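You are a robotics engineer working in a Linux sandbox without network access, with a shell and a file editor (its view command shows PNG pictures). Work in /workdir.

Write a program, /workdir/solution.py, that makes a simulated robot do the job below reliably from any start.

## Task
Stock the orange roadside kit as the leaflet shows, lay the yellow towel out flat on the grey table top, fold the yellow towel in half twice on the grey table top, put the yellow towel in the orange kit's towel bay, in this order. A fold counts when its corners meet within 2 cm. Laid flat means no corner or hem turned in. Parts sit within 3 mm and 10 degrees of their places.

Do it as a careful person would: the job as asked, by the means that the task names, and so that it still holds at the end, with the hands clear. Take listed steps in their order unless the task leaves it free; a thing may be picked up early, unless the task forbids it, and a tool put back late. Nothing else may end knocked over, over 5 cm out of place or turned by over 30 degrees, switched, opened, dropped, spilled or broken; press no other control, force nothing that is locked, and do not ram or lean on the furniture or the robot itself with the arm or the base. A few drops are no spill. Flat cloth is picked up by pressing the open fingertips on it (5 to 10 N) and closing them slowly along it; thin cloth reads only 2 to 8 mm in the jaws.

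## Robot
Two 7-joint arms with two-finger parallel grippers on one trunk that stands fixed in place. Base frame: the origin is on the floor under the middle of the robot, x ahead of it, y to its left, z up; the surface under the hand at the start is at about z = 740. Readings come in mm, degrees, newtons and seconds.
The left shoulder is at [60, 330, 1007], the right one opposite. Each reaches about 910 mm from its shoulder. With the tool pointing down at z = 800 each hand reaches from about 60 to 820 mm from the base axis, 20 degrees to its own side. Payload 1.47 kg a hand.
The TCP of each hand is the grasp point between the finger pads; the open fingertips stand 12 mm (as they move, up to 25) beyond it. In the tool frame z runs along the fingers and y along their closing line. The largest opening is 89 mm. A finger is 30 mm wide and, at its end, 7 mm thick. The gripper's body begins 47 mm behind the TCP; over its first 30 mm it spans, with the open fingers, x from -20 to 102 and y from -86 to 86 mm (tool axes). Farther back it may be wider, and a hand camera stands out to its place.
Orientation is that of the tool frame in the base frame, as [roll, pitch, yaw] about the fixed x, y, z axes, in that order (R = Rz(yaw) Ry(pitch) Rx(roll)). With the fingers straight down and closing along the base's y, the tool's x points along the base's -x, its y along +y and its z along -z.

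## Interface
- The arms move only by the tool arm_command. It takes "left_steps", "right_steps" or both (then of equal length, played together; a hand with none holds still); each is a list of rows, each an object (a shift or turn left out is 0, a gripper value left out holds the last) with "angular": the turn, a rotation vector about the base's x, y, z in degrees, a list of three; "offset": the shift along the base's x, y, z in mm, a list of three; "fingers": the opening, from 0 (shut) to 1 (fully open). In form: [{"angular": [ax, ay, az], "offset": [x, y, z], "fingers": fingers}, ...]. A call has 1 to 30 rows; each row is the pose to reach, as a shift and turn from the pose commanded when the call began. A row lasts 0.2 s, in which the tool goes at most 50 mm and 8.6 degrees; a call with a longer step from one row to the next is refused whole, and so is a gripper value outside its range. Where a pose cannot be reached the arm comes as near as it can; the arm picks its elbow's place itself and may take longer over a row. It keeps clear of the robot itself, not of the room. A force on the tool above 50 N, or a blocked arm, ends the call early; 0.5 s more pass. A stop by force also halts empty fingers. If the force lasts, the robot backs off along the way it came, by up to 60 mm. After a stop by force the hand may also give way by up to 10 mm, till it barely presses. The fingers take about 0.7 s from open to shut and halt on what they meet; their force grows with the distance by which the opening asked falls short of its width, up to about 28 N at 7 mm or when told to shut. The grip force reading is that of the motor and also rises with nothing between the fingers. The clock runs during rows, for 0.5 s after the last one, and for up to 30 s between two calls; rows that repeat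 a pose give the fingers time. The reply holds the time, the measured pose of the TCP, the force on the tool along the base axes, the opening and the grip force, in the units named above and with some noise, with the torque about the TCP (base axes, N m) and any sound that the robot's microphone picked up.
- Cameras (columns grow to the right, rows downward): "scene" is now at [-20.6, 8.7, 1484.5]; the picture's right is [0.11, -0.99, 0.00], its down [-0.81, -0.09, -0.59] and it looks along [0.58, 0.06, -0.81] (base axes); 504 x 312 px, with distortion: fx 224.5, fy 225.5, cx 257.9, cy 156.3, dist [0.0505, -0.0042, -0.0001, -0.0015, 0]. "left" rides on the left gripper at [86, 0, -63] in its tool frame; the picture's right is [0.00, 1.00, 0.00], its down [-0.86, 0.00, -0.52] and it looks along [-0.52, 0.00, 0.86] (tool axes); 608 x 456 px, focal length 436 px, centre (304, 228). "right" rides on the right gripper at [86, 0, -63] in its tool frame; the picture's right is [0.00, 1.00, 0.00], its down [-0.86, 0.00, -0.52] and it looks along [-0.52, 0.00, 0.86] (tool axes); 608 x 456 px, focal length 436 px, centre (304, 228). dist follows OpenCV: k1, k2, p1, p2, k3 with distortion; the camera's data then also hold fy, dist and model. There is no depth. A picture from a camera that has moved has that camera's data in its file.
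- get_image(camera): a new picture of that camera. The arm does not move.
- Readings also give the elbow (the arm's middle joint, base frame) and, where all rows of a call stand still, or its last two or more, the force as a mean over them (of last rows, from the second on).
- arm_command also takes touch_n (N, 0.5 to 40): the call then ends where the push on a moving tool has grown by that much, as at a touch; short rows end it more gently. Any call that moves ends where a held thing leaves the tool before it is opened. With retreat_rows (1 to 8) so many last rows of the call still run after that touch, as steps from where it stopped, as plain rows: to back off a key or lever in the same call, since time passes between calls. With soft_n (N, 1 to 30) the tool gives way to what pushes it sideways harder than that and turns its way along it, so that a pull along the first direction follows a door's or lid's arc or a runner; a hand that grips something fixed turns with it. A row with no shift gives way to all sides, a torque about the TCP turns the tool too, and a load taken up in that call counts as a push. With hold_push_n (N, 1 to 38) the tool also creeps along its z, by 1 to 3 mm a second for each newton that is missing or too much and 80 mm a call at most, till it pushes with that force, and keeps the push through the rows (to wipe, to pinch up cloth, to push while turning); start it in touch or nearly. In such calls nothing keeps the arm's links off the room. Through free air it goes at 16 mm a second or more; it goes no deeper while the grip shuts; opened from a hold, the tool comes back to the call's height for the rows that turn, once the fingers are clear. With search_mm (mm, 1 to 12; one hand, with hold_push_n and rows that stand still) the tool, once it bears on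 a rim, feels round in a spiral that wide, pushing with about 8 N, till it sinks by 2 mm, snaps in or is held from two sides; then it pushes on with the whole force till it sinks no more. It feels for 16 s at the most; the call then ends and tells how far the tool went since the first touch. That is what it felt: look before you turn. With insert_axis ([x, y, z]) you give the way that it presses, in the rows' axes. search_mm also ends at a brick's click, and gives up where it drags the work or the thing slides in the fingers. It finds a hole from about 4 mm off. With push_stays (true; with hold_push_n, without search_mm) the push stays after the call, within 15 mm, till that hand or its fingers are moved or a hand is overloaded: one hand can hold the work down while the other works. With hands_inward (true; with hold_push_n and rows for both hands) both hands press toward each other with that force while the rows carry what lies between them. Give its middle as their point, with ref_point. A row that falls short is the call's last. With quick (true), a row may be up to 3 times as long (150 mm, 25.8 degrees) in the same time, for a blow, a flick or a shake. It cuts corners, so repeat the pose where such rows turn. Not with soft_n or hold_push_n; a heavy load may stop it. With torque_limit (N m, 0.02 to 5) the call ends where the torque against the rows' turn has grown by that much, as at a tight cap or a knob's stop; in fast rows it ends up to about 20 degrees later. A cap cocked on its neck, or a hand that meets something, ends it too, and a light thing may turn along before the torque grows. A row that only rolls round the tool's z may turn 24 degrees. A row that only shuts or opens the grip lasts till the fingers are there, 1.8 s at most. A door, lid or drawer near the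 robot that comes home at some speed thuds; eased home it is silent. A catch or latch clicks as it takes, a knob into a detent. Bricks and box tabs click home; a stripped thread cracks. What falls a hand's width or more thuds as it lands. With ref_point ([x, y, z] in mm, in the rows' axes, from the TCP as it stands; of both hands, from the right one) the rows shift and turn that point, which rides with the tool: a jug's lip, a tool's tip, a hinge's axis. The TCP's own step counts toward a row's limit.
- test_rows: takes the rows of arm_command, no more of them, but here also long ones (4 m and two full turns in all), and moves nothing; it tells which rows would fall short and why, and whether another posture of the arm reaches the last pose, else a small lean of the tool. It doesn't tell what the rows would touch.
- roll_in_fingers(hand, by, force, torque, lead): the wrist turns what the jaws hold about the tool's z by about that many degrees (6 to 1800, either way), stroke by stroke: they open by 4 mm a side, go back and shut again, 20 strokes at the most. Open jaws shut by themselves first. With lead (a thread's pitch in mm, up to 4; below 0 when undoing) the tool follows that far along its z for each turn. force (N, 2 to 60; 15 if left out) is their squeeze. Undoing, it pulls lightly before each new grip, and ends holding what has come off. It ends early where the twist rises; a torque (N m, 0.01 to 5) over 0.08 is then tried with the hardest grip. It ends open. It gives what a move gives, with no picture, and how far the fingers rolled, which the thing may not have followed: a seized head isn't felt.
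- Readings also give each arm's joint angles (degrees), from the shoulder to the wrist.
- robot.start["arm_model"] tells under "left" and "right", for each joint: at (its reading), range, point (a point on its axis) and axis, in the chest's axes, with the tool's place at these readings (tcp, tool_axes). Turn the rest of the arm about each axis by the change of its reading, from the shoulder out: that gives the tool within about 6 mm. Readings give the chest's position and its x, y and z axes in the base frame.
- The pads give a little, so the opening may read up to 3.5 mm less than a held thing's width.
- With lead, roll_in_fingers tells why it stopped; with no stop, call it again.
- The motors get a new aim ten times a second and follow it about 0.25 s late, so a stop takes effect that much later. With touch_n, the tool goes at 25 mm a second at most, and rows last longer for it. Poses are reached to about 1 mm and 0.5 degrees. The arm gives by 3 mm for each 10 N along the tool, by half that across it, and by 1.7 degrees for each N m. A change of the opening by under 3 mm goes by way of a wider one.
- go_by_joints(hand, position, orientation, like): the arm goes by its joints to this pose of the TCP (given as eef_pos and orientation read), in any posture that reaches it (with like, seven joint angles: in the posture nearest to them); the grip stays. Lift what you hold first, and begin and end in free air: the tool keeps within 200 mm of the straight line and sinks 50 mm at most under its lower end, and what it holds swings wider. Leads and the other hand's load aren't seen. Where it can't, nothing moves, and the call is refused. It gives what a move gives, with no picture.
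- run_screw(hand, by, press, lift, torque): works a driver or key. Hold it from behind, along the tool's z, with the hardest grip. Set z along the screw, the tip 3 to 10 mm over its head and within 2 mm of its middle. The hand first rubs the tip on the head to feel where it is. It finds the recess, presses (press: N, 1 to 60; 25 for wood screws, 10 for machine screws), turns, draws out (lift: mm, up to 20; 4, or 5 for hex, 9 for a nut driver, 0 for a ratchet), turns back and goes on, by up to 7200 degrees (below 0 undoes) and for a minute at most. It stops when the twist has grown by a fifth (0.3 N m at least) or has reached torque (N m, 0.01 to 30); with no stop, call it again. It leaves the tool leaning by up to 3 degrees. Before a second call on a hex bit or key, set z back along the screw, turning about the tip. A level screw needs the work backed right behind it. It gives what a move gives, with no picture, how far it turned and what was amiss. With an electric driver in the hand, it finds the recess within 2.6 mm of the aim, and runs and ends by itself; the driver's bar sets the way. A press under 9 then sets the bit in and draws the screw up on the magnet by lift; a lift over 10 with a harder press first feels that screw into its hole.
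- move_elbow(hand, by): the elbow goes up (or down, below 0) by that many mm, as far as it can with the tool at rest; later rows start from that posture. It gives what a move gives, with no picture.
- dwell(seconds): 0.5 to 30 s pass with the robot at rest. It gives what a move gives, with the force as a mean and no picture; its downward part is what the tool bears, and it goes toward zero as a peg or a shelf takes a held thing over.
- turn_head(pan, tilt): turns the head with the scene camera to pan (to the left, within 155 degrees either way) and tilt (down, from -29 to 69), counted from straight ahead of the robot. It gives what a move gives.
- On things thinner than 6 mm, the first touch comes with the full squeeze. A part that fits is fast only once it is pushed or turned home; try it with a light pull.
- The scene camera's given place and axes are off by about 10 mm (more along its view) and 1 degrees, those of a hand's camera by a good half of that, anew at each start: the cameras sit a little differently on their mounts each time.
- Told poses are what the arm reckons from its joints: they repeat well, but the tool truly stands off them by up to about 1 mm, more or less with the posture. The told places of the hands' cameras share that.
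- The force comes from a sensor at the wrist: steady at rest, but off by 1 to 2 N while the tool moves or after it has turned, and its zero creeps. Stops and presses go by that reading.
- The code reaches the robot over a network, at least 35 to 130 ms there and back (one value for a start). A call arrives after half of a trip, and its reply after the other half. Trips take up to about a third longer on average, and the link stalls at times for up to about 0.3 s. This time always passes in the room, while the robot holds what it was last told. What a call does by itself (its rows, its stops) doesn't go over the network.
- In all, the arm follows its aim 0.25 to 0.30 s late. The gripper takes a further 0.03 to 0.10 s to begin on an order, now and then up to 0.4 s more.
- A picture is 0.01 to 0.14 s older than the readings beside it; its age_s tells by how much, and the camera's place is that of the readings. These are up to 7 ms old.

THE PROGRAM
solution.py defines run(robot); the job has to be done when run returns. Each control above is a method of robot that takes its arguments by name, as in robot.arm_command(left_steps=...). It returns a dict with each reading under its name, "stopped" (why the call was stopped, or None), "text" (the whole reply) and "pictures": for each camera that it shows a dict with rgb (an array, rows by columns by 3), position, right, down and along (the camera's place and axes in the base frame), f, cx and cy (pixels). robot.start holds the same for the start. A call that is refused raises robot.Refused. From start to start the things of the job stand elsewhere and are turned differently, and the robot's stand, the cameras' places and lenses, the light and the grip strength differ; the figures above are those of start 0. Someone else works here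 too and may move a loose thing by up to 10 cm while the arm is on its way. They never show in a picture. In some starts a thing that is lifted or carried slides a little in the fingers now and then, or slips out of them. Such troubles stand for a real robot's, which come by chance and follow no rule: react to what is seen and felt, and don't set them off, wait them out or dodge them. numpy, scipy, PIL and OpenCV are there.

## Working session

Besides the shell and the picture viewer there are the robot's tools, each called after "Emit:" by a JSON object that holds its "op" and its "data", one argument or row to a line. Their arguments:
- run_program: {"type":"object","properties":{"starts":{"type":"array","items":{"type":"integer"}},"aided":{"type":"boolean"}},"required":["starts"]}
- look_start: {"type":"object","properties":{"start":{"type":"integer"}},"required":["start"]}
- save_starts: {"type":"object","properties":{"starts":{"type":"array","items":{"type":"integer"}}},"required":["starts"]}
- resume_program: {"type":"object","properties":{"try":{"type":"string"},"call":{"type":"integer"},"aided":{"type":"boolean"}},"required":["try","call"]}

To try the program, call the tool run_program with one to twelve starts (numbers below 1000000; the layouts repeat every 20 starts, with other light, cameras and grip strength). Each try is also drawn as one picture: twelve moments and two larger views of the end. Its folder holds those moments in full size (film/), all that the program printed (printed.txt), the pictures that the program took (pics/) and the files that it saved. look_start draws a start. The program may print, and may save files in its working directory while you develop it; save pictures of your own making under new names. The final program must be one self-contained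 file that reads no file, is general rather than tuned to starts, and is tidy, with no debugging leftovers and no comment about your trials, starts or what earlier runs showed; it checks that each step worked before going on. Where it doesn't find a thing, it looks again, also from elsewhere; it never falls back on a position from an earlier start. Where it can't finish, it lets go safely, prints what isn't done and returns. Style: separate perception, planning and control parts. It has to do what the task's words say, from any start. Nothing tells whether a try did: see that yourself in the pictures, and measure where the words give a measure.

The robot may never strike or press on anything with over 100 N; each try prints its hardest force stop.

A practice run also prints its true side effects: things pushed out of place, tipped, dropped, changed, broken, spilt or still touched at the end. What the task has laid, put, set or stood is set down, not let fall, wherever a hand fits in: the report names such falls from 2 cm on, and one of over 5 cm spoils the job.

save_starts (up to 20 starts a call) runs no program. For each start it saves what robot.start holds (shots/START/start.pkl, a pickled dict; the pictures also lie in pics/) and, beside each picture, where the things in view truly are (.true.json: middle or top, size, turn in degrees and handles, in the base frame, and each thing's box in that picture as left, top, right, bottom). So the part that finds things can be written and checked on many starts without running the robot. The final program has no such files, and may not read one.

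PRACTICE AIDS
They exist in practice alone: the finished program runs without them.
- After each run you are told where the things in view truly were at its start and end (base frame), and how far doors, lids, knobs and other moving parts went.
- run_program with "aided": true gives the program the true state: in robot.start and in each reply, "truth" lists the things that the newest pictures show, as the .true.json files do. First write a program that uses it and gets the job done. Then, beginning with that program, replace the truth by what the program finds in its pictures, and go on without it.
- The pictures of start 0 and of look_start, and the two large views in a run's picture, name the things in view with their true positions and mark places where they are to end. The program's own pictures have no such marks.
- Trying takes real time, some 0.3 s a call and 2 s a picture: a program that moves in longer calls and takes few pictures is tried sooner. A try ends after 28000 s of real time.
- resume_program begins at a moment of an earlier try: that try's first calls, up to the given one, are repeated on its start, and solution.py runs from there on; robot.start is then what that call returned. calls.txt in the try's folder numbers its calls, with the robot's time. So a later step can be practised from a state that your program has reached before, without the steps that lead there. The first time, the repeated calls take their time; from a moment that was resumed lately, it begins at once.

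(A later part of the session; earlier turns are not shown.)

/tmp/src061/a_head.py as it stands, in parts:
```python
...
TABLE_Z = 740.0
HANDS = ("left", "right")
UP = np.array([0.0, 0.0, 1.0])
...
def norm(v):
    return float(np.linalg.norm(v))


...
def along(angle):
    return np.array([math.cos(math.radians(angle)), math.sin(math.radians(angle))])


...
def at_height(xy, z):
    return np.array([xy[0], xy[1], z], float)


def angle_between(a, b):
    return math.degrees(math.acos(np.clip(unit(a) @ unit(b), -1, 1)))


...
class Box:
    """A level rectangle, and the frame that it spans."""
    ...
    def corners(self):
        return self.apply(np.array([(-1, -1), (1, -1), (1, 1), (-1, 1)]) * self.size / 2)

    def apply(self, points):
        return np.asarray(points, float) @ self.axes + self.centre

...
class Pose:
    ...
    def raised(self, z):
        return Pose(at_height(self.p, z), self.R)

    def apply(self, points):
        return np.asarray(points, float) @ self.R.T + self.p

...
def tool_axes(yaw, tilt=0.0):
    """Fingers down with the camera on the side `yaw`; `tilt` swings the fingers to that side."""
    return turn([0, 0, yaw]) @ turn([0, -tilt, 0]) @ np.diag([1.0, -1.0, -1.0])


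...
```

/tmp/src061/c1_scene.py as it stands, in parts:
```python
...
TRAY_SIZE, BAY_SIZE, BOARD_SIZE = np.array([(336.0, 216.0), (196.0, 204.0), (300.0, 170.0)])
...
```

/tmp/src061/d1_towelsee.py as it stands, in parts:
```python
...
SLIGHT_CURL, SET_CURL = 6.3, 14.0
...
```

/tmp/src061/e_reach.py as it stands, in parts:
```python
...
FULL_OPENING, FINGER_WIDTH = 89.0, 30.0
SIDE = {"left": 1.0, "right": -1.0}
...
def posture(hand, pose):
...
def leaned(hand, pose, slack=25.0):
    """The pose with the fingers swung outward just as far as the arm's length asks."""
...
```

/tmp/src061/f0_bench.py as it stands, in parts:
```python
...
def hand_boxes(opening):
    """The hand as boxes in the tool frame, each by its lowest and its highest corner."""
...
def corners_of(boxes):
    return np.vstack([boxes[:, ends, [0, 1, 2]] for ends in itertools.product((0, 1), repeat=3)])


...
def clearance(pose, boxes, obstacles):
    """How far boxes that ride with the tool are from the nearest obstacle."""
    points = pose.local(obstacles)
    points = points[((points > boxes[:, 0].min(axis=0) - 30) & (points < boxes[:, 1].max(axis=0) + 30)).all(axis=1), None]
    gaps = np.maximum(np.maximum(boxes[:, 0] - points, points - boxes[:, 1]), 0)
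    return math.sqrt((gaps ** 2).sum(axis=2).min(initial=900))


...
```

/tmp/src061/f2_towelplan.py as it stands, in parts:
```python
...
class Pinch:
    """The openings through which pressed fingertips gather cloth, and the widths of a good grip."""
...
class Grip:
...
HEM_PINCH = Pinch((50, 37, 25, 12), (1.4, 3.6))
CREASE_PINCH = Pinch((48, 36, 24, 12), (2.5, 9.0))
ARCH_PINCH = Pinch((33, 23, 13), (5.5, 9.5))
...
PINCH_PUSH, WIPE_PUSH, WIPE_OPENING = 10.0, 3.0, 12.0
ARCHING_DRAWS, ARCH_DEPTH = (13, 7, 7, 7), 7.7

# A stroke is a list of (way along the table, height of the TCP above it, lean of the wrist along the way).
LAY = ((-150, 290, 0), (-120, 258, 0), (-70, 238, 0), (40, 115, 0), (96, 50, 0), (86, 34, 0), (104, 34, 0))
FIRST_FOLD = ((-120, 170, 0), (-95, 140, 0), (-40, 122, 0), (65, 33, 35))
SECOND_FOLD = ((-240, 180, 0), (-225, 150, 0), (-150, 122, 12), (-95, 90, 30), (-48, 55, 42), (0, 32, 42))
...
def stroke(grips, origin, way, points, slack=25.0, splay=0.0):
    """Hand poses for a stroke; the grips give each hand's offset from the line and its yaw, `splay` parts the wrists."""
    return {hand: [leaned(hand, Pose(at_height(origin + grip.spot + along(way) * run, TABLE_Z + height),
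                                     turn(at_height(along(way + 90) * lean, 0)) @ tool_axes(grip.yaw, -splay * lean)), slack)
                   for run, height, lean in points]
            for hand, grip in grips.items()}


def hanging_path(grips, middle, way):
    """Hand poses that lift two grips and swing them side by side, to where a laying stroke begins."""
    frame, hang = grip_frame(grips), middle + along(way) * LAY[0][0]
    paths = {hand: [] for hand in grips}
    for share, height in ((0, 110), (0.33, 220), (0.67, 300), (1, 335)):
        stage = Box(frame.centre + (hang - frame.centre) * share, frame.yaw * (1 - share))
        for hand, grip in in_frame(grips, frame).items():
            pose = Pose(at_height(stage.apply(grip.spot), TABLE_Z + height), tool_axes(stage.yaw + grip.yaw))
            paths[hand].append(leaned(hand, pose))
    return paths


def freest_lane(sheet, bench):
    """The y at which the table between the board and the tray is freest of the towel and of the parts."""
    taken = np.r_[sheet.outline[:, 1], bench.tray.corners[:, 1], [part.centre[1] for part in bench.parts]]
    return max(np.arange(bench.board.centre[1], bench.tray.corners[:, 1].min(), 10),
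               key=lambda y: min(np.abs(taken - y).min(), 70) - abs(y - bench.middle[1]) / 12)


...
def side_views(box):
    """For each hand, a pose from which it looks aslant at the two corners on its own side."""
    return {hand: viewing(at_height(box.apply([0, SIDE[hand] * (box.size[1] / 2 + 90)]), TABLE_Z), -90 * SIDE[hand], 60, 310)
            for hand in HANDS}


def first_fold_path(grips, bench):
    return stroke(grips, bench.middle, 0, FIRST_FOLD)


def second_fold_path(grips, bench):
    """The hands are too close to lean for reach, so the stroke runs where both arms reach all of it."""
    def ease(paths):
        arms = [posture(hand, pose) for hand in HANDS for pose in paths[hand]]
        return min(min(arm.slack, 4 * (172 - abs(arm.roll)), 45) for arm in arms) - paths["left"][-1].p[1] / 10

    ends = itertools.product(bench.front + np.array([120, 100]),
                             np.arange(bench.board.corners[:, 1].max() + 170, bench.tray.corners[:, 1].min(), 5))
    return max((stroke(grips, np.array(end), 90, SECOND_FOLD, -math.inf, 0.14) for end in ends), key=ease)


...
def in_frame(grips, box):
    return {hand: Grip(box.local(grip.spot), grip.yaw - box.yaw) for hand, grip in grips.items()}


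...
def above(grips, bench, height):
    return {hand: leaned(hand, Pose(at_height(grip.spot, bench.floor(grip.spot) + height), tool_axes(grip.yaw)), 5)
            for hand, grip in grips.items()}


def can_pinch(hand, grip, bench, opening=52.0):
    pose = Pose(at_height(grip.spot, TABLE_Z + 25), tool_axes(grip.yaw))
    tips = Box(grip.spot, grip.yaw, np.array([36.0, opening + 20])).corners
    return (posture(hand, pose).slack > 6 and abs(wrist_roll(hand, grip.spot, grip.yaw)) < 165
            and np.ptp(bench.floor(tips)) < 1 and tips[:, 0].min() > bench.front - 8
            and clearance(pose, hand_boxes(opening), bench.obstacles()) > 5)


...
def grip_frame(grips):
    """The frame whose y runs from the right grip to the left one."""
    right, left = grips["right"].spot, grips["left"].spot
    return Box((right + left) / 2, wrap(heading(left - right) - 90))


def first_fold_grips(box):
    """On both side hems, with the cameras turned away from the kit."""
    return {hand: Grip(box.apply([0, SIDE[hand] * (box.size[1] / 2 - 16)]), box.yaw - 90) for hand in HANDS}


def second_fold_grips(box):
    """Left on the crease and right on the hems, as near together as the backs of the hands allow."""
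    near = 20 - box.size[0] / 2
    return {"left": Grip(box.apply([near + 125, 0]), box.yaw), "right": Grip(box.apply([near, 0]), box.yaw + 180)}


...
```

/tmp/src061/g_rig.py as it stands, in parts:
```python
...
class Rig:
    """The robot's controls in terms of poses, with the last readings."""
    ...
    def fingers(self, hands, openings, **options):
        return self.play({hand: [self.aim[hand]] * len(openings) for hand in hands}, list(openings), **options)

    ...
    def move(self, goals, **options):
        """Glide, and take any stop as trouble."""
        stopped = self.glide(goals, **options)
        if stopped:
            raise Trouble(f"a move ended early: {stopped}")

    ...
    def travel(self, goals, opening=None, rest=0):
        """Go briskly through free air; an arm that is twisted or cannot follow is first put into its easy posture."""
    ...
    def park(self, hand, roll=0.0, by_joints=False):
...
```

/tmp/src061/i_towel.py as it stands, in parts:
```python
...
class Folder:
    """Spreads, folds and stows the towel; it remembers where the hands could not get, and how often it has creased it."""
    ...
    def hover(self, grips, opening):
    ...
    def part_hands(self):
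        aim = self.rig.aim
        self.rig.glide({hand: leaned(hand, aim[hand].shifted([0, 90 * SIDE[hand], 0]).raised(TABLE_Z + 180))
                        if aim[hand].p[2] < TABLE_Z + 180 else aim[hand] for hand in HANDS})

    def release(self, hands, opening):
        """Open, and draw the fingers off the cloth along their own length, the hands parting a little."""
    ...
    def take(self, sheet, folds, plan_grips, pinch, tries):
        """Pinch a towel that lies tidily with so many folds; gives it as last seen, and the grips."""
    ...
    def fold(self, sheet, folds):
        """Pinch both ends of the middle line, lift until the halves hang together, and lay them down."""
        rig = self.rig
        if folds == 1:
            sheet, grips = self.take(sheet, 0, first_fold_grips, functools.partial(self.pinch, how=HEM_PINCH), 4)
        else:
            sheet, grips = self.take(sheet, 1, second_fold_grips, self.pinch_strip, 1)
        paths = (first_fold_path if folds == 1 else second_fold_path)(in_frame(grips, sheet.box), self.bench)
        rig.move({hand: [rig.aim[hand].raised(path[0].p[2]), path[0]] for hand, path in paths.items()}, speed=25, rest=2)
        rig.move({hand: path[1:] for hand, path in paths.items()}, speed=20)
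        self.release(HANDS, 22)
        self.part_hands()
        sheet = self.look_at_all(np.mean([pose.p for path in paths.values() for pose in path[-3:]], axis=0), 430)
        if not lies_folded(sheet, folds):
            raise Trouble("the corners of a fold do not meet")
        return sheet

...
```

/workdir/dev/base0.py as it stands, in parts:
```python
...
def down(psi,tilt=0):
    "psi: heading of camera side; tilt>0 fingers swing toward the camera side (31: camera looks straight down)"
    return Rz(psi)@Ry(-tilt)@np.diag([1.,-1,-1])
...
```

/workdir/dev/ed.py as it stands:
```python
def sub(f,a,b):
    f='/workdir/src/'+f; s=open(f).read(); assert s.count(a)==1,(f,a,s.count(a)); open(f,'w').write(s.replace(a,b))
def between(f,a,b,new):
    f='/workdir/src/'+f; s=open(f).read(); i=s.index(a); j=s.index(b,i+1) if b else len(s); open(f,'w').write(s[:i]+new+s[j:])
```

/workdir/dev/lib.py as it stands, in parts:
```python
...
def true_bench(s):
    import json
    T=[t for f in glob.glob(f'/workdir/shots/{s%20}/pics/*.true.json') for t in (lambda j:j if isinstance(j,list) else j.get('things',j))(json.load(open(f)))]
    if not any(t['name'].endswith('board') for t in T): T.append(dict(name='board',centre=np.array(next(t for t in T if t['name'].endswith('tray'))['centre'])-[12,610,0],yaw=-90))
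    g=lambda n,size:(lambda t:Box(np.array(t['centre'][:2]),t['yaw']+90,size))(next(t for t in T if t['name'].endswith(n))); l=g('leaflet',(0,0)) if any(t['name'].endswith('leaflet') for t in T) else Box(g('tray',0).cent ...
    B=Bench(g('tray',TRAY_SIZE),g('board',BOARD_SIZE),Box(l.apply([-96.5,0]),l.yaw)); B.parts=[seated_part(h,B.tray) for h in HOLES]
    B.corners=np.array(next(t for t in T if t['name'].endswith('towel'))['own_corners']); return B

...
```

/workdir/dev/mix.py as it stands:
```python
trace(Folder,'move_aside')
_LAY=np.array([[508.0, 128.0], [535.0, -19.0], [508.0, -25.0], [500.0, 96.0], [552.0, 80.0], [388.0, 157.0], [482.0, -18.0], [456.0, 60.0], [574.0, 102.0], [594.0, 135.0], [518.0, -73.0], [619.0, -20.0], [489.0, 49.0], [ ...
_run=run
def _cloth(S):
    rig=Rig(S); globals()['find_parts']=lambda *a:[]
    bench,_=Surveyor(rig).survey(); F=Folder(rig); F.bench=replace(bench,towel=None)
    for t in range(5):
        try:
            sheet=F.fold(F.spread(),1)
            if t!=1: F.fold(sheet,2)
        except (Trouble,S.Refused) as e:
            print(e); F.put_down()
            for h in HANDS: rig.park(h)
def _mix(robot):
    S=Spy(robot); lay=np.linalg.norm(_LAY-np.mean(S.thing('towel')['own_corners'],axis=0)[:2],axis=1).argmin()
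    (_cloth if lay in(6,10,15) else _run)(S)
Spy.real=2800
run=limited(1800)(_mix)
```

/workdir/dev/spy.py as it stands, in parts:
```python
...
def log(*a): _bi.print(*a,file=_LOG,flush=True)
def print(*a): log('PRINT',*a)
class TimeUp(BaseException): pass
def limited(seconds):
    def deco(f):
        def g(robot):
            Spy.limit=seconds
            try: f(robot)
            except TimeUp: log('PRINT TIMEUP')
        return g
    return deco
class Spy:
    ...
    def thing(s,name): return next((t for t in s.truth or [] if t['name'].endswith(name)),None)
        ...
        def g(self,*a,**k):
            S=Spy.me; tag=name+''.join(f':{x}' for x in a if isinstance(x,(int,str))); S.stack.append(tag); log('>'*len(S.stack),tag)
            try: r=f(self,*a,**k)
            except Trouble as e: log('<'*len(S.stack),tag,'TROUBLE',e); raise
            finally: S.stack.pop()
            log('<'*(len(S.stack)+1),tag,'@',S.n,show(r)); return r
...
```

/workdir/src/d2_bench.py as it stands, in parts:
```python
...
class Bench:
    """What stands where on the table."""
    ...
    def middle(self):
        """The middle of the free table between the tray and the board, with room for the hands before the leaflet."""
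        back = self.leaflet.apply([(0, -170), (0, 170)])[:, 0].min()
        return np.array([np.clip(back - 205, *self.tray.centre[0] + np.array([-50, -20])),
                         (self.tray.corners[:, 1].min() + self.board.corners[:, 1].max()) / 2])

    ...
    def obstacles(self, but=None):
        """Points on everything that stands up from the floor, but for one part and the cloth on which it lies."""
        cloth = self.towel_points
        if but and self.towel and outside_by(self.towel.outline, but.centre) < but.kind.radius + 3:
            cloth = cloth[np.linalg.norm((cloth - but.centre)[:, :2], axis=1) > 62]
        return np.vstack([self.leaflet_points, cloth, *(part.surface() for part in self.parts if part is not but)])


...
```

```bash
cd /workdir && cat dev/pc.py | head -20; grep -h "PINCH (33\|ARCH\|fold(" runs/05[5-9]_*/printed.txt runs/06*/printed.txt | head -8; cat src/f0_bench.py | sed -n 1,64p
```

```text
"pc.py NNN: clearance of logged hand poses to seated parts / leaflet in the towel phase"
exec(open('/workdir/dev/lib.py').read())
import re
for f in sorted(glob.glob(f'/workdir/runs/{sys.argv[1]}_start*/log.txt')):
    s=int(f.split('start')[1].split('/')[0]); B=true_bench(s); O=B.obstacles(); on=False;o=[];tag=''
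    for l in open(f):
        if l.startswith('> '): on=l[2:6] in('spre','fold','stow','put_')
        if m:=re.match(r'>+ (relay|draw|fold:\d|stow|wipe|trail)',l): tag=m[1]
        if on:
          for m in re.finditer(r' ([lr]) p(\[.*?\]) F(\[.*?\]) w(\S+) M\S+ o(\[.*?\])',l):
            q=Pose(np.array(eval(m[2])),Rotation.from_euler('xyz',eval(m[5]),degrees=True).as_matrix()); c=clearance(q,hand_boxes(float(m[4])),O)
            if c<4: o.append(f"{tag}#{l.split()[1]}{m[1]} c{c:.0f} pen{q.local(B.parts[-1].centre+38*UP).round()} F{m[3]}")
    T=[(t['tilt'],*np.round(t['centre']-B.parts[-1].centre).astype(int).tolist()) for d in shots(f.split('/')[-2]) if d['stack'][:1] and d['stack'][0][:4] in('spre','fold','stow') for t in d['truth'] or [] if 'penlight' in t['name']]
    print(s,set(T),len(o),*o[::max(len(o)//3,1)][:4],*[x for x in o if 'fold' in x],sep='\n   ')
# =============================================================================
# Planning: room for the hands
# =============================================================================

TRUNK_FRONT = 128.0


def hand_boxes(opening):
    """The hand as boxes in the tool frame, each by its lowest and its highest corner."""
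    tip, half = tip_length(opening), opening / 2
    finger = [((-15, half, tip - 18), (15, half + 7, tip)), ((-15, half, tip - 42), (15, half + 15, tip - 18)),
              ((-18, half, -47), (18, half + 28, tip - 42))]
    mirrored = [((x0, -y1, z0), (x1, -y0, z1)) for (x0, y0, z0), (x1, y1, z1) in finger]
    links = 57 + opening / 3
    body = [((-20, -links, -92), (20, links, tip - 62)), ((-66, -57, -170), (55, 57, -77)),
            ((55, -22, -77), (102, 22, -47)), ((55, -22, -108), (120, 22, -60)), ((-55, -55, -310), (55, 55, -170))]
    return np.array(finger + mirrored + body, float)


def corners_of(boxes):
    return np.vstack([boxes[:, ends, [0, 1, 2]] for ends in itertools.product((0, 1), repeat=3)])


def within_reach(hand, pose, roll=152.0):
    arm = posture(hand, pose)
    return (arm.slack > 10 and arm.span > 118 and 15 < arm.bend < 150 and abs(arm.roll) < roll
            and pose.apply(corners_of(hand_boxes(FULL_OPENING)))[:, 0].min() > TRUNK_FRONT
            and SIDE[hand] * pose.p[1] > -270)


def way_between(hand, start, goal):
    """Poses along a straight move, with the wrist rolling the way round that it will take."""
    rolls = [wrist_roll(hand, pose.p, tool_yaw(pose.R)) + azimuth(hand, pose.p) for pose in (start, goal)]
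    yaw = rolls[1] - rolls[0]
    lean = rotvec_of(turn(-UP * yaw) @ goal.R @ start.R.T)
    count = int(max(norm(goal.p - start.p) / 20, abs(yaw) / 12, 1))
    return [Pose(start.p + (goal.p - start.p) * t, turn(UP * yaw * t) @ turn(lean * t) @ start.R)
            for t in np.linspace(0, 1, count + 1)]


def headroom(pose, boxes, bench):
    """How high boxes that ride with the tool are above the floor."""
    corners = pose.apply(corners_of(boxes))
    return float((corners[:, 2] - bench.floor(corners)).min())


def clearance(pose, boxes, obstacles):
    """How far boxes that ride with the tool are from the nearest obstacle."""
    points = pose.local(obstacles)
    points = points[((points > boxes[:, 0].min(axis=0) - 30) & (points < boxes[:, 1].max(axis=0) + 30)).all(axis=1), None]
    gaps = np.maximum(np.maximum(boxes[:, 0] - points, points - boxes[:, 1]), 0)
    return math.sqrt((gaps ** 2).sum(axis=2).min(initial=900))


def route(bench, hand, start, goal, boxes, obstacles):
    """Poses from above one pose to above another, as low as the things on the way allow."""
    poses = way_between(hand, start, goal)
    heights = np.array([next((z for z in pose.p[2] + np.arange(0, 320, 8) if headroom(pose.raised(z), boxes, bench) > 14
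                              and clearance(pose.raised(z), boxes, obstacles) > 14), pose.p[2] + 320) for pose in poses])
    steps = np.abs(np.subtract.outer(*[np.arange(len(poses))] * 2))
    heights = (heights - 14 * np.maximum(steps - 1, 0)).max(axis=1)
    return [leaned(hand, pose.raised(z), 5) for pose, z in zip(poses, heights)]
```

```bash
cd /workdir && cat > dev/f4.py <<'E'
import glob,re,sys
for f in sorted(sum((glob.glob(f'/workdir/runs/{n}_start*/log.txt') for n in sys.argv[1:]),[])):
    o=[];a=[]
    for l in open(f):
        if 'ARCH ' in l: a.append(l.split()[-1])
        if 'PINCH (33' in l:
            w=re.findall(r', (\S+?)\)(?:,|})',l.split('{')[1]); o.append(f"[{'/'.join(a)}] L{w[0]} R{w[1]}{' BAD' if 'BAD' in l else ''}"); a=[]
    if o: print(f.split('/')[-2],' ; '.join(o))
E
python dev/f4.py 058 059 060 061; python - <<'E'
exec(open('/workdir/dev/lib.py').read())
for s in range(20):
    B=true_bench(s); print(s,round(B.front),B.middle,round(B.middle[0]-B.front),end=' | ')
E
sed -n 1,97p src/d2_bench.py | grep -n -A8 "def middle\|def front\|def floor"; cat src/e_reach.py | sed -n 40,92p
```

```text
058_start10 [11.0] L3.3 R6.3
058_start110 [5.0/6.0/7.0] L4.4 R4.8
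058_start126 [] L2.3 R32.8 BAD ; [5.5/9.0] L4.4 R3.1 BAD
058_start186 [8.0] L3.1 R7.0
058_start26 [9.5] L3.1 R7.7
058_start30 [5.5/7.0] L4.3 R2.9 BAD
058_start6 [7.5] L3.2 R6.8
058_start66 [8.5] L3.5 R7.7
058_start86 [9.0] L3.0 R7.6
059_start200 [7.5/9.0] L4.0 R2.3 BAD ; [6.5/11.0] L4.4 R4.8
059_start203 [9.5] L3.6 R7.1
059_start205 [10.0] L3.6 R7.6
059_start207 [] L2.3 R32.3 BAD ; [4.0/6.5/7.0/8.0] L2.7 R4.8
059_start208 [8.5] L4.4 R6.4
059_start212 [1.0/5.0/8.0] L3.2 R8.0
059_start213 [9.5] L3.5 R7.3
059_start215 [1.0/4.0/7.0/8.0] L3.4 R7.2
059_start218 [5.5/10.5] L2.7 R6.2
060_start10 [11.5] L3.7 R6.3
060_start15 [7.0/9.5] L5.2 R7.1
060_start221 [0.0/0.0/0.0/0.0] L4.8 R2.8 BAD
060_start225 [6.5/9.0] L3.3 R8.1
060_start238 [7.5/10.5] L3.6 R6.8
060_start26 [7.5/9.5] L3.5 R6.3
060_start35 [10.0] L3.9 R8.6
060_start46 [8.5] L3.6 R7.7 ; [8.0] L3.6 R6.7
060_start50 [7.0/9.5] L2.8 R4.9
060_start6 [7.5/10.0] L3.2 R6.4
061_start240 [8.0] L3.2 R7.9
061_start244 [16.0] L3.2 R7.6
061_start246 [8.0] L3.2 R6.4
061_start247 [] L2.4 R33.2 BAD
061_start249 [8.0] L2.9 R6.7
061_start250 [10.5] L3.6 R6.7
061_start251 [8.0] L3.6 R6.5
061_start254 [10.5] L3.6 R6.8
061_start256 [5.0/8.0] L3.5 R7.2
061_start257 [8.0] L3.2 R2.3 BAD ; [] L2.3 R32.8 BAD
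061_start259 [5.5/7.5/9.0] L4.1 R4.8 BAD ; [9.5] L3.1 R7.2
0 329 [502.   68.8] 173 | 1 379 [552.  -14.7] 173 | 2 279 [452.   -4.7] 173 | 3 279 [452.   88.5] 173 | 4 279 [452.   95.6] 173 | 5 229 [402.  138.5] 173 | 6 329 [502.   38.5] 173 | 7 229 [384.2  38.5] 155 | 8 279 [452.   88.5] 173 | 9 379 [552.   88.5] 173 | 10 279 [452.  -61.5] 173 | 11 329 [502.   53.9] 173 | 12 279 [452.   -9.2] 173 | 13 279 [452.  -61.5] 173 | 14 279 [452.   88.5] 173 | 15 229 [402.  -34.7] 173 | 16 279 [452.   88.5] 173 | 17 379 [552.   88.5] 173 | 18 229 [402.   88.5] 173 | 19 329 [499.6  39. ] 171 | 22:    def front(self):
23-        """How near to the robot things may lie."""
24-        return self.tray.corners[:, 0].min() - 25
25-
26-    @property
27:    def middle(self):
28-        """The middle of the free table between the tray and the board, with room for the hands before the leaflet."""
29-        back = self.leaflet.apply([(0, -170), (0, 170)])[:, 0].min()
30-        return np.array([np.clip(back - 205, *self.tray.centre[0] + np.array([-50, -20])),
31-                         (self.tray.corners[:, 1].min() + self.board.corners[:, 1].max()) / 2])
32-
33:    def floor(self, points):
34-        height = np.full(np.shape(points)[:-1], TABLE_Z)
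35-        inner = replace(self.tray, size=TRAY_SIZE - 12)
36-        for box, z in ((self.board, BOARD_Z), (self.tray, RIM_Z), (inner, FOAM_Z), (self.bay, BAY_Z)):
37-            height = np.where((np.abs(box.local(points)) < box.size / 2 + 1).all(axis=-1), z, height)
38-        return height
39-
40-    def open_places(self):
41-        """Everywhere that a loose part can lie in plain view."""
    flange = pose.p - WRIST_BEHIND * pointing
    outward = at_height(along(azimuth(hand, flange)), 0)
    aside = natural = unit(np.cross(pointing, np.cross(UP, outward)))
    for _ in range(4):
        wrist = flange - WRIST_ASIDE * aside
        span = norm(wrist - shoulder)
        cosine = (span ** 2 + FOREARM ** 2 - UPPER_ARM ** 2) / (2 * span * FOREARM)
        slope = math.degrees(math.asin((wrist - shoulder)[2] / span) - math.acos(np.clip(cosine, -1, 1)))
        outward = at_height(along(azimuth(hand, wrist)), 0)
        forearm = along(slope - FOREARM_DROOP) @ [outward, UP]
        sideways = forearm - pointing * (forearm @ pointing)
        way = 1.0 if sideways @ natural > -0.3 * norm(sideways) else -1.0
        aside = unit(way * sideways + 0.1 * natural)
    elbow = wrist - FOREARM * (along(slope) @ [outward, UP])
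    return Posture(elbow, wrist, UPPER_ARM + FOREARM - span, way * angle_between(forearm, pointing),
                   heading(aside @ pose.R))


def easy_joints(hand, pose):
    """Rough joint angles of the elbow-up posture for a pose."""
    arm = posture(hand, pose)
    swing = azimuth(hand, arm.wrist)
    upper = arm.elbow - SHOULDER[hand]
    lean = math.degrees(math.atan2(upper[:2] @ along(swing), upper[2]))
    return [-SIDE[hand] * swing, lean - 10, 0.0, angle_between(upper, arm.wrist - arm.elbow) + 23, 0.0,
            arm.bend, SIDE[hand] * wrap(tool_yaw(pose.R) - swing)]


def leaned(hand, pose, slack=25.0):
    """The pose with the fingers swung outward just as far as the arm's length asks."""
    axis = np.cross(at_height(along(azimuth(hand, pose.p)), 0), UP)
    for lean in range(0, 65, 4):
        trial = Pose(pose.p, turn(axis * lean) @ pose.R)
        if posture(hand, trial).slack > slack:
            break
    return trial


def viewing(point, yaw, tilt, distance):
    """The tool pose whose camera has the point in the middle of its picture."""
    axes = tool_axes(yaw, tilt)
    return Pose(np.asarray(point, float) - axes @ (CAMERA_SIGHT * distance + CAMERA_PLACE), axes)


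def wrist_roll(hand, xy, yaw):
    return wrap(yaw - azimuth(hand, xy))


def footprint(xy, yaw):
    """The outline of a hand with its camera, seen from above."""
    return np.float32(Box(xy, yaw).apply([(-62, -88), (60, -88), (125, -45), (125, 45), (60, 88), (-62, 88)]))
```

```bash
cd /workdir && rm -rf /tmp/src062 && cp -r src /tmp/src062 && python - <<'E'
exec(open('/workdir/dev/ed.py').read())
import inspect
print(open('/workdir/dev/ed.py').read())
E
cat dev/mk.sh; sed -n 1,80p dev/spy.py
```

```text
def sub(f,a,b):
    f='/workdir/src/'+f; s=open(f).read(); assert s.count(a)==1,(f,a,s.count(a)); open(f,'w').write(s.replace(a,b))
def between(f,a,b,new):
    f='/workdir/src/'+f; s=open(f).read(); i=s.index(a); j=s.index(b,i+1) if b else len(s); open(f,'w').write(s[:i]+new+s[j:])

cat src/*.py dev/spy.py "$@" > solution.py; python3 -c "import ast;ast.parse(open('solution.py').read())"; python3 -m pyflakes solution.py 2>/dev/null | grep -i undefined
import time as _time, pickle as _pickle, builtins as _bi, traceback as _tb
np.set_printoptions(precision=1,suppress=True,linewidth=200)
_LOG=open('log.txt','w')
def log(*a): _bi.print(*a,file=_LOG,flush=True)
def print(*a): log('PRINT',*a)
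class TimeUp(BaseException): pass
def limited(seconds):
    def deco(f):
        def g(robot):
            Spy.limit=seconds
            try: f(robot)
            except TimeUp: log('PRINT TIMEUP')
        return g
    return deco
class Spy:
    "logs every robot call to log.txt; keeps pictures with truth in shots.pkl"
    me=None; limit=real=1e9
    def __init__(s,robot):
        Spy.me=s; s.r=robot; s.start=dict(robot.start); s.Refused=robot.Refused; s.n=0; s.t0=_time.time(); s.truth=robot.start.get('truth'); s.last=s.start; s.shots=open('shots.pkl','wb'); s.stack=[]; s.rig=None
        if 'left_eef_pos' not in s.start: s.start=dict(s.dwell(seconds=0.5))
        if 'arm_model' not in s.start or len(s.start.get('pictures',()))<3:
            s.start['pictures']={c:{'rgb':np.full((9,9,3),128)} for c in('left','right','scene')}
            s.start['arm_model']={h:{'axis':[(Rotation.from_euler('xyz',s.start[h+'_orientation'],degrees=True).as_matrix()[:,2]*g).tolist()]*7} for h,g in(('left',-1),('right',1))}
    def thing(s,name): return next((t for t in s.truth or [] if t['name'].endswith(name)),None)
    def __getattr__(s,name):
        def call(**k):
            s.n+=1
            if s.last.get('time_s',0)>s.limit or _time.time()-s.t0>s.real: raise TimeUp()
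            try: r=getattr(s.r,name)(**k)
            except s.Refused as e: log('  #',s.n,name,'REFUSED',e); raise
            s.truth=r.get('truth',s.truth)
            hs=[h for h in HANDS if h+'_steps' in k or k.get('hand')==h or name=='dwell']
            if 'time_s' in r:
                s.last=r
                ex={a:v for a,v in r.items() if not a.startswith(('left_','right_','left j','right j','chest','head','truth','pict','text','time','stopped'))}
                log('  #',s.n,name[:3],r['time_s'],int(_time.time()-s.t0),*[f"{h[0]} p{r[h+'_eef_pos']} F{r[h+'_contact_force']} w{r[h+'_width']} M{r[h+'_moment']} o{r[h+'_orientation']} j{[int(x) for x in r[h+'_joint angles']]}".replace(', ',',') for h in hs],*[f'{a[:5]}={v:.1f}' for a,v in k.items() if a in('touch_n','hold_push_n','search_mm','soft_n')],('STOP '+r['stopped'][:130]) if r['stopped'] else '',ex or '')
            else:
                t=s.thing('towel') if name=='get_image' else None
                log('  #',s.n,name,k.get('camera',r['text'][:150]),*(('TOWEL',np.int32(t['own_corners']).tolist(),t['lies_open'],t['top_z']) if t else ()))
                if name=='get_image':
                    c=k['camera']; _pickle.dump(dict(n=s.n,cam=c,pic=r['pictures'][c],truth=r.get('truth'),stack=list(s.stack),lens=s.rig.lens[c].error,grey=s.rig.lens[c].grey,read={a:v for a,v in s.last.items() if a.startswith(('left','right','time'))}),s.shots); s.shots.flush()
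            return r
        return call
def trace(cls,names,show=lambda r:''):
    def wrap_(name):
        f=getattr(cls,name)
        def g(self,*a,**k):
            S=Spy.me; tag=name+''.join(f':{x}' for x in a if isinstance(x,(int,str))); S.stack.append(tag); log('>'*len(S.stack),tag)
            try: r=f(self,*a,**k)
            except Trouble as e: log('<'*len(S.stack),tag,'TROUBLE',e); raise
            finally: S.stack.pop()
            log('<'*(len(S.stack)+1),tag,'@',S.n,show(r)); return r
        setattr(cls,name,g)
    for n in names.split(): wrap_(n)
def sheet_text(s): return 'NONE' if not s else f'SHEET c{s.box.centre} yaw {s.box.yaw:.1f} size{s.box.size} share {s.share:.3f} over {s.overhang:.1f} gaps{s.gaps} whole {s.whole}'
_init=Rig.__init__
def _rig_init(self,robot): _init(self,robot); Spy.me.rig=self
Rig.__init__=_rig_init
def save(name,img): cv2.imwrite(name+'.png',np.ascontiguousarray(img[...,::-1]))
```

```bash
cd /workdir && grep -h SHORT runs/06[01]*/log.txt | tr ' ' '\n' | grep / | awk -F/z '{k=($2>6)?"up":"flat"; a[k]=a[k]" "$1(($2>6)?"/"$2:"")} END{for(k in a) print k,a[k]}' | cut -c1-1300; python - <<'E'
exec(open('/workdir/dev/ed.py').read())
f='f2_towelplan.py'
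sub(f,'FIRST_FOLD = ((-120, 170, 0), (-95, 140, 0), (-40, 122, 0), (65, 33, 35))','OVER_EDGE = ((-50, 185, 30), (-50, 75, 30), (-20, 52, 30))\nFIRST_FOLD = ((30, 52, 32), (65, 33, 35))')
sub(f,'CREASE_PINCH = Pinch((48, 36, 24, 12), (2.5, 9.0))','CREASE_PINCH = Pinch((48, 36, 24, 12), (1.4, 9.0))')
between(f,'def hanging_path','def freest_lane','''def carrying_path(grips, stages, slack=25.0):
    """Hand poses that carry two grips through stages, each a place for their frame and a height."""
    return {hand: [leaned(hand, Pose(at_height(stage.apply(grip.spot), TABLE_Z + height),
                                     tool_axes(stage.yaw + grip.yaw)), slack)
                   for stage, height in stages]
            for hand, grip in in_frame(grips, grip_frame(grips)).items()}


def hanging_path(grips, middle, way):
    """Hand poses that lift two grips and swing them side by side, to where a laying stroke begins."""
    frame, hang = grip_frame(grips), middle + along(way) * LAY[0][0]
    return carrying_path(grips, [(Box(frame.centre + (hang - frame.centre) * share, frame.yaw * (1 - share)), height)
                                 for share, height in ((0, 110), (0.33, 220), (0.67, 300), (1, 335))])


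''')
between(f,'def first_fold_path','def second_fold_path','''def first_fold_path(grips, bench):
    """The hands swing side by side and draw the towel up over the table's edge, which combs out its lower corners."""
    frame, lane = grip_frame(grips), bench.middle[1]
    stages = [(Box(np.array([SWING_X, lane]), yaw), OVER_EDGE[0][1])
              for yaw in np.linspace(frame.yaw, 0, 1 + int(abs(frame.yaw) / 14))]
    legs = (carrying_path(grips, stages, -math.inf),
            stroke(in_frame(grips, frame), np.array([bench.front, lane]), 0, OVER_EDGE, -math.inf),
            stroke(in_frame(grips, frame), bench.middle, 0, FIRST_FOLD))
    return {hand: [pose for leg in legs for pose in leg[hand]] for hand in grips}


''')
sub(f,'ARCHING_DRAWS, ARCH_DEPTH = (13, 7, 7, 7), 7.7\n','ARCHING_DRAWS, ARCH_DEPTH = (13, 7, 7, 7), 7.7\nSWING_X = 380.0\n')
between(f,'def first_fold_grips','def second_fold_grips','''def first_fold_grips(box, way=0):
    """On two opposite hems, with the cameras turned inward; the half that lies the given way will be the lower one."""
    reach = box.size[0 if way else 1] / 2 - 14
    return {hand: Grip(box.apply(along(way + 90) * SIDE[hand] * reach), box.yaw + way - 90 * SIDE[hand]) for hand in HANDS}


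def lower_half(sheet, bench):
    """The way to the half that is best laid lowest: its corners end inside the folded towel, which keeps a curl down."""
    near_right, _, far_left, near_left = np.greater(sheet.curls, SLIGHT_CURL - 1)
    way = 90 if near_left else -90 if near_right and not far_left else 0
    return way * all(can_pinch(hand, grip, bench) for hand, grip in first_fold_grips(sheet.box, way).items())


''')
f='i_towel.py'
between(f,'        if folds == 1:\n            sheet, grips = self.take','        rig.move({hand: path[1:]','''        if folds == 1:
            plan_grips = functools.partial(first_fold_grips, way=lower_half(sheet, self.bench))
            sheet, grips = self.take(sheet, 0, plan_grips, functools.partial(self.pinch, how=HEM_PINCH), 4)
            paths, rise = first_fold_path(grips, self.bench), 70
        else:
            sheet, grips = self.take(sheet, 1, second_fold_grips, self.pinch_strip, 1)
            paths, rise = second_fold_path(in_frame(grips, sheet.box), self.bench), SECOND_FOLD[0][1]
        rig.move({hand: [rig.aim[hand].raised(TABLE_Z + rise), path[0]] for hand, path in paths.items()}, speed=25, rest=2)
''')
E
python - <<'E'
exec(open('/workdir/dev/lib.py').read())
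for s in (0,1,5,7,9,10,15):
    B=true_bench(s)
    for way in (0,90,-90):
        box=Box(B.middle+[0,0],0,np.array([294.,294])); g=first_fold_grips(box,way); P=first_fold_path(g,B)
        o=[]
        for h in HANDS:
            A=[posture(h,p) for p in P[h]]; ab=above(g,B,170 if way else 130)[h]
            o.append(f"{h[0]} pinch {int(can_pinch(h,g[h],B))} lean{angle_between(ab.R[:,2],-UP):.0f} slack {min(a.slack for a in A):.0f} bend {max(a.bend for a in A):.0f} roll {min(a.roll for a in A):.0f}..{max(a.roll for a in A):.0f} x{min(p.apply(corners_of(hand_boxes(3)))[:,0].min() for p in P[h]):.0f} c{min(clearance(p,hand_boxes(22),B.obstacles()) for p in P[h]):.0f}")
        print(s,way,*o,sep=' | ')
E
```

```text
flat  0.9 0.7 0.5 1.3 -0.2 -1.0 1.4 3.0 1.1 2.6 0.2 5.1 2.3 -0.9 3.6 2.4 -0.9 2.2 -0.4 1.5 -1.2 -3.9 1.3 2.0 4.8 1.3 0.3 0.7 0.9 0.8 1.5 1.9 4.6 2.7 0.2 3.6 1.3 0.7 2.0 2.5 -1.7 4.0 1.5 0.4 0.7 1.7 1.2 -0.3 1.1 1.4 3.4 2.8 2.0 2.2 3.4 0.2 2.2 1.7 -1.2 1.2 1.9 -1.4 0.7 1.7 0.8 1.0 4.8 0.9 1.1 5.7 0.5 1.6 4.2 2.1 3.4 -0.1 0.1 7.5 3.0 6.5 -0.6 -0.3 1.8 -0.4 0.4 2.4 4.2 4.8 2.5 0.4 -2.3 0.1 -1.7 2.0 5.4 3.2 2.8 1.2 0.5 1.5 4.5 -0.3 0.9 -1.4 1.2 0.6 -0.3 0.8 -0.9 3.0 0.8 2.5 4.1 2.8 1.7 7.7 2.1 2.0 7.0 2.2 1.7 5.7 1.9 1.6 3.0 2.1 2.8 2.6
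up  7.2/16 18.2/20 13.6/19 11.2/14 11.2/13 13.6/20 11.0/14 11.6/15 14.5/18 13.8/18 9.0/16 14.1/13 10.2/11 10.0/11 9.3/11 11.3/11 8.4/9 7.9/9 12.0/15 1.0/12
0 | 0 | l pinch 1 lean0 slack 50 bend 92 roll -81..-68 x247 c30 | r pinch 1 lean0 slack 29 bend 92 roll 50..71 x247 c30
0 | 90 | l pinch 1 lean0 slack 50 bend 92 roll -81..54 x173 c30 | r pinch 1 lean0 slack 29 bend 92 roll 50..139 x247 c30
0 | -90 | l pinch 1 lean0 slack 50 bend 92 roll -150..-68 x247 c30 | r pinch 1 lean0 slack 29 bend 92 roll -65..71 x173 c30
1 | 0 | l pinch 1 lean0 slack 27 bend 96 roll -78..-57 x297 c29 | r pinch 1 lean0 slack 35 bend 94 roll 60..79 x297 c30
1 | 90 | l pinch 1 lean0 slack 27 bend 96 roll -78..62 x173 c29 | r pinch 1 lean0 slack 35 bend 94 roll 60..145 x297 c30
1 | -90 | l pinch 1 lean4 slack 27 bend 96 roll -143..-57 x297 c29 | r pinch 1 lean0 slack 35 bend 94 roll -59..79 x173 c30
5 | 0 | l pinch 1 lean0 slack 159 bend 93 roll -86..-78 x147 c30 | r pinch 1 lean0 slack 71 bend 84 roll 44..65 x147 c30
5 | 90 | l pinch 1 lean0 slack 159 bend 93 roll -86..46 x147 c30 | r pinch 1 lean0 slack 50 bend 84 roll 44..134 x147 c30
5 | -90 | l pinch 1 lean0 slack 159 bend 93 roll -157..-78 x147 c30 | r pinch 1 lean0 slack 71 bend 84 roll -68..65 x147 c30
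7 | 0 | l pinch 1 lean0 slack 158 bend 85 roll -78..-62 x147 c26 | r pinch 1 lean0 slack 132 bend 79 roll 53..73 x147 c30
7 | 90 | l pinch 1 lean0 slack 158 bend 85 roll -78..57 x147 c26 | r pinch 1 lean0 slack 115 bend 79 roll 53..141 x147 c30
7 | -90 | l pinch 1 lean0 slack 158 bend 85 roll -147..-62 x147 c26 | r pinch 1 lean0 slack 132 bend 79 roll -63..73 x147 c30
9 | 0 | l pinch 1 lean0 slack 39 bend 91 roll -83..-71 x297 c30 | r pinch 1 lean0 slack 27 bend 85 roll 48..74 x297 c30
9 | 90 | l pinch 1 lean0 slack 39 bend 91 roll -83..52 x173 c30 | r pinch 0 lean12 slack 27 bend 85 roll 48..137 x297 c30
9 | -90 | l pinch 1 lean0 slack 39 bend 91 roll -152..-71 x297 c30 | r pinch 1 lean0 slack 27 bend 85 roll -66..74 x173 c30
10 | 0 | l pinch 1 lean0 slack 61 bend 88 roll -71..-51 x197 c30 | r pinch 1 lean0 slack 98 bend 85 roll 67..80 x197 c30
10 | 90 | l pinch 1 lean0 slack 61 bend 88 roll -71..64 x173 c30 | r pinch 1 lean0 slack 98 bend 85 roll 67..149 x197 c30
10 | -90 | l pinch 1 lean0 slack 61 bend 88 roll -139..-51 x197 c30 | r pinch 1 lean0 slack 98 bend 85 roll -55..80 x173 c30
15 | 0 | l pinch 1 lean0 slack 117 bend 80 roll -73..-53 x147 c18 | r pinch 1 lean0 slack 139 bend 84 roll 61..78 x147 c30
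15 | 90 | l pinch 1 lean0 slack 117 bend 80 roll -73..63 x147 c18 | r pinch 1 lean0 slack 139 bend 84 roll 61..147 x147 c30
15 | -90 | l pinch 1 lean0 slack 117 bend 80 roll -141..-53 x147 c18 | r pinch 1 lean0 slack 139 bend 84 roll -58..78 x147 c30
```

```bash
cd /workdir && python - <<'E'
exec(open('/workdir/dev/lib.py').read())
L=[[(b.centre.round(1).tolist(),round(float(b.yaw),1)) for b in (B.tray,B.board,B.leaflet)] for B in map(true_bench,range(20))]
lay=[l for l in open('dev/mix.py') if l.startswith('_LAY')][0]
open('dev/dry.py','w').write(lay+f'_B={L}\n'+'''
def _dry(robot):
    S=Spy(robot); lay=np.linalg.norm(_LAY-np.mean(S.thing('towel')['own_corners'],axis=0)[:2],axis=1).argmin()
    t,b,l=_B[lay]; B=Bench(Box(np.array(t[0]),t[1],TRAY_SIZE),Box(np.array(b[0]),b[1],BOARD_SIZE),Box(np.array(l[0]),l[1])); B.parts=[]
    rig=Rig(S); F=Folder(rig); F.bench=B; box=Box(B.middle,0,np.array([294.,294]))
    for way in (0,90,-90):
        log('PRINT WAY',way)
        try:
            rig.travel(side_views(box),FULL_OPENING)
            g=first_fold_grips(box,way); F.hover(g,50); rig.fingers(HANDS,[3]); P=first_fold_path(g,B)
            rig.move({h:[rig.aim[h].raised(TABLE_Z+70),p[0]] for h,p in P.items()},speed=25)
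            rig.move({h:p[1:] for h,p in P.items()},speed=20); F.release(HANDS,22); F.part_hands()
        except (Trouble,S.Refused) as e:
            print(e); F.part_hands()
            for h in HANDS: rig.park(h)
run=limited(200)(_dry)
''')
E
sh dev/mk.sh dev/dry.py
```

```text
(no output)
```

Emit:
{"op": "run_program", "data": {
  "starts": [1,5,15],
  "aided": true
}}

```text
start 1: the program ran to its end; ended at 92 s after 36 calls; force stops 0; side effects: none; picture: runs/062_start1/film.png
truly, at the start (base frame, mm): green grease pot middle [578.0, -351.0, 767.0], turned -106.0 degrees; red tape roll middle [473.0, -478.0, 749.0], turned -105.0 degrees; spare wheel bearing middle [736.0, -181.0, 750.0], turned 29.0 degrees; yellow paste bottle middle [526.0, -158.0, 774.0], turned -83.0 degrees; gold wheel nut middle [679.0, -165.0, 755.0], turned -118.0 degrees; gold wheel nut middle [602.0, -467.0, 755.0], turned 33.0 degrees; gold wheel nut middle [432.0, -64.0, 755.0], turned -69.0 degrees; blue penlight middle [409.0, -297.0, 787.0], turned 34.0 degrees; yellow towel middle [516.0, 7.0, 756.0], its own corners [[595.0, 84.0, 741.0], [591.0, -76.0, 741.0], [500.0, -109.0, 741.0], [454.0, 24.0, 741.0]], 36% lying open; grey table top top [720.0, -5.0, 740.0], turned -90.0 degrees; orange kit's towel bay top [507.0, 305.0, 744.0], turned -90.0 degrees; orange kit tray middle [572.0, 305.0, 750.0], turned -90.0 degrees; spares board middle [529.0, -314.0, 744.0], turned -89.0 degrees
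truly, at the end (base frame, mm): green grease pot middle [578.0, -351.0, 767.0], turned -106.0 degrees; red tape roll middle [473.0, -478.0, 749.0], turned -105.0 degrees; spare wheel bearing middle [736.0, -181.0, 750.0], turned 29.0 degrees; yellow paste bottle middle [652.0, -172.0, 752.0], turned -164.0 degrees; gold wheel nut middle [679.0, -165.0, 755.0], turned -118.0 degrees; gold wheel nut middle [602.0, -467.0, 755.0], turned 33.0 degrees; blue penlight middle [409.0, -297.0, 787.0], turned 34.0 degrees; yellow towel middle [497.0, -134.0, 749.0], its own corners [[359.0, -189.0, 744.0], [344.0, -130.0, 738.0], [501.0, -172.0, 748.0], [546.0, -227.0, 741.0]], 38% lying open; grey table top top [720.0, -5.0, 740.0], turned -90.0 degrees; orange kit's towel bay top [507.0, 305.0, 744.0], turned -90.0 degrees; orange kit tray middle [572.0, 305.0, 750.0], turned -90.0 degrees; spares board middle [529.0, -314.0, 744.0], turned -89.0 degrees; roadside kit leaflet middle [928.0, -2.0, 873.0], turned -100.0 degrees

start 5: the program ran to its end; ended at 91 s after 35 calls; force stops 0; side effects: none; picture: runs/062_start5/film.png
truly, at the start (base frame, mm): green grease pot middle [397.0, -115.0, 767.0], turned 21.0 degrees; red tape roll middle [497.0, -63.0, 757.0], turned -146.0 degrees; spare wheel bearing middle [264.0, 55.0, 750.0], turned 27.0 degrees; yellow paste bottle middle [618.0, 74.0, 774.0], turned 30.0 degrees; gold wheel nut middle [597.0, -225.0, 750.0], turned -100.0 degrees; gold wheel nut middle [584.0, -294.0, 755.0], turned -58.0 degrees; gold wheel nut middle [305.0, -207.0, 764.0], turned -139.0 degrees; blue penlight middle [349.0, -17.0, 778.0], turned -103.0 degrees; yellow towel middle [359.0, 169.0, 755.0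], its own corners [[401.0, 273.0, 741.0], [469.0, 135.0, 741.0], [397.0, 80.0, 741.0], [286.0, 141.0, 741.0]], 38% lying open; grey table top top [570.0, 145.0, 740.0], turned -90.0 degrees; orange kit's towel bay top [357.0, 455.0, 744.0], turned -90.0 degrees; spares board middle [410.0, -155.0, 744.0], turned -90.0 degrees; orange kit tray middle [422.0, 455.0, 750.0], turned -90.0 degrees; roadside kit leaflet middle [785.0, 76.0, 873.0], turned -83.0 degrees
truly, at the end (base frame, mm): green grease pot middle [397.0, -115.0, 767.0], turned 21.0 degrees; red tape roll middle [497.0, -63.0, 757.0], turned -146.0 degrees; spare wheel bearing middle [264.0, 55.0, 750.0], turned 27.0 degrees; yellow paste bottle middle [618.0, 74.0, 774.0], turned 30.0 degrees; gold wheel nut middle [597.0, -225.0, 750.0], turned -100.0 degrees; gold wheel nut middle [584.0, -294.0, 755.0], turned -58.0 degrees; gold wheel nut middle [305.0, -207.0, 764.0], turned -139.0 degrees; blue penlight middle [375.0, -17.0, 751.0], turned -92.0 degrees; yellow towel middle [391.0, 189.0, 751.0], its own corners [[463.0, 289.0, 747.0], [478.0, 128.0, 741.0], [393.0, 81.0, 741.0], [323.0, 184.0, 741.0]], 40% lying open; grey table top top [570.0, 145.0, 740.0], turned -90.0 degrees; orange kit's towel bay top [357.0, 455.0, 744.0], turned -90.0 degrees; orange kit tray middle [422.0, 455.0, 750.0], turned -90.0 degrees

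start 15: the program ran to its end; ended at 122 s after 48 calls; force stops 0; side effects: none; picture: runs/062_start15/film.png
truly, at the start (base frame, mm): green grease pot middle [728.0, -286.0, 758.0], turned 99.0 degrees; red tape roll middle [436.0, -338.0, 758.0], turned 113.0 degrees; spare wheel bearing middle [600.0, -206.0, 750.0], turned -63.0 degrees; yellow paste bottle middle [257.0, -499.0, 774.0], turned -3.0 degrees; gold wheel nut middle [327.0, -320.0, 764.0], turned 64.0 degrees; gold wheel nut middle [317.0, -477.0, 755.0], turned 76.0 degrees; gold wheel nut middle [218.0, -292.0, 750.0], turned 104.0 degrees; blue penlight middle [432.0, -247.0, 787.0], turned -47.0 degrees; yellow towel middle [436.0, -56.0, 754.0], its own corners [[478.0, 52.0, 741.0], [542.0, -93.0, 741.0], [471.0, -147.0, 741.0], [361.0, -81.0, 741.0]], 37% lying open; grey table top top [570.0, -55.0, 740.0], turned -90.0 degrees; orange kit's towel bay top [357.0, 255.0, 744.0], turned -90.0 degrees; spares board middle [397.0, -319.0, 744.0], turned -97.0 degrees; orange kit tray middle [422.0, 255.0, 750.0], turned -90.0 degrees; roadside kit leaflet middle [762.0, -8.0, 873.0], turned -93.0 degrees
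truly, at the end (base frame, mm): green grease pot middle [728.0, -286.0, 758.0], turned 99.0 degrees; red tape roll middle [436.0, -338.0, 758.0], turned 113.0 degrees; spare wheel bearing middle [600.0, -206.0, 750.0], turned -63.0 degrees; yellow paste bottle middle [257.0, -499.0, 774.0], turned -3.0 degrees; gold wheel nut middle [327.0, -320.0, 764.0], turned 64.0 degrees; gold wheel nut middle [317.0, -477.0, 755.0], turned 76.0 degrees; gold wheel nut middle [218.0, -292.0, 750.0], turned 104.0 degrees; blue penlight middle [432.0, -247.0, 787.0], turned -47.0 degrees; yellow towel middle [440.0, -58.0, 754.0], its own corners [[482.0, 53.0, 741.0], [554.0, -76.0, 741.0], [456.0, -163.0, 741.0], [361.0, -81.0, 741.0]], 37% lying open; grey table top top [570.0, -55.0, 740.0], turned -90.0 degrees; orange kit's towel bay top [357.0, 255.0, 744.0], turned -90.0 degrees; spares board middle [397.0, -319.0, 744.0], turned -97.0 degrees; orange kit tray middle [422.0, 255.0, 750.0], turned -90.0 degrees
```

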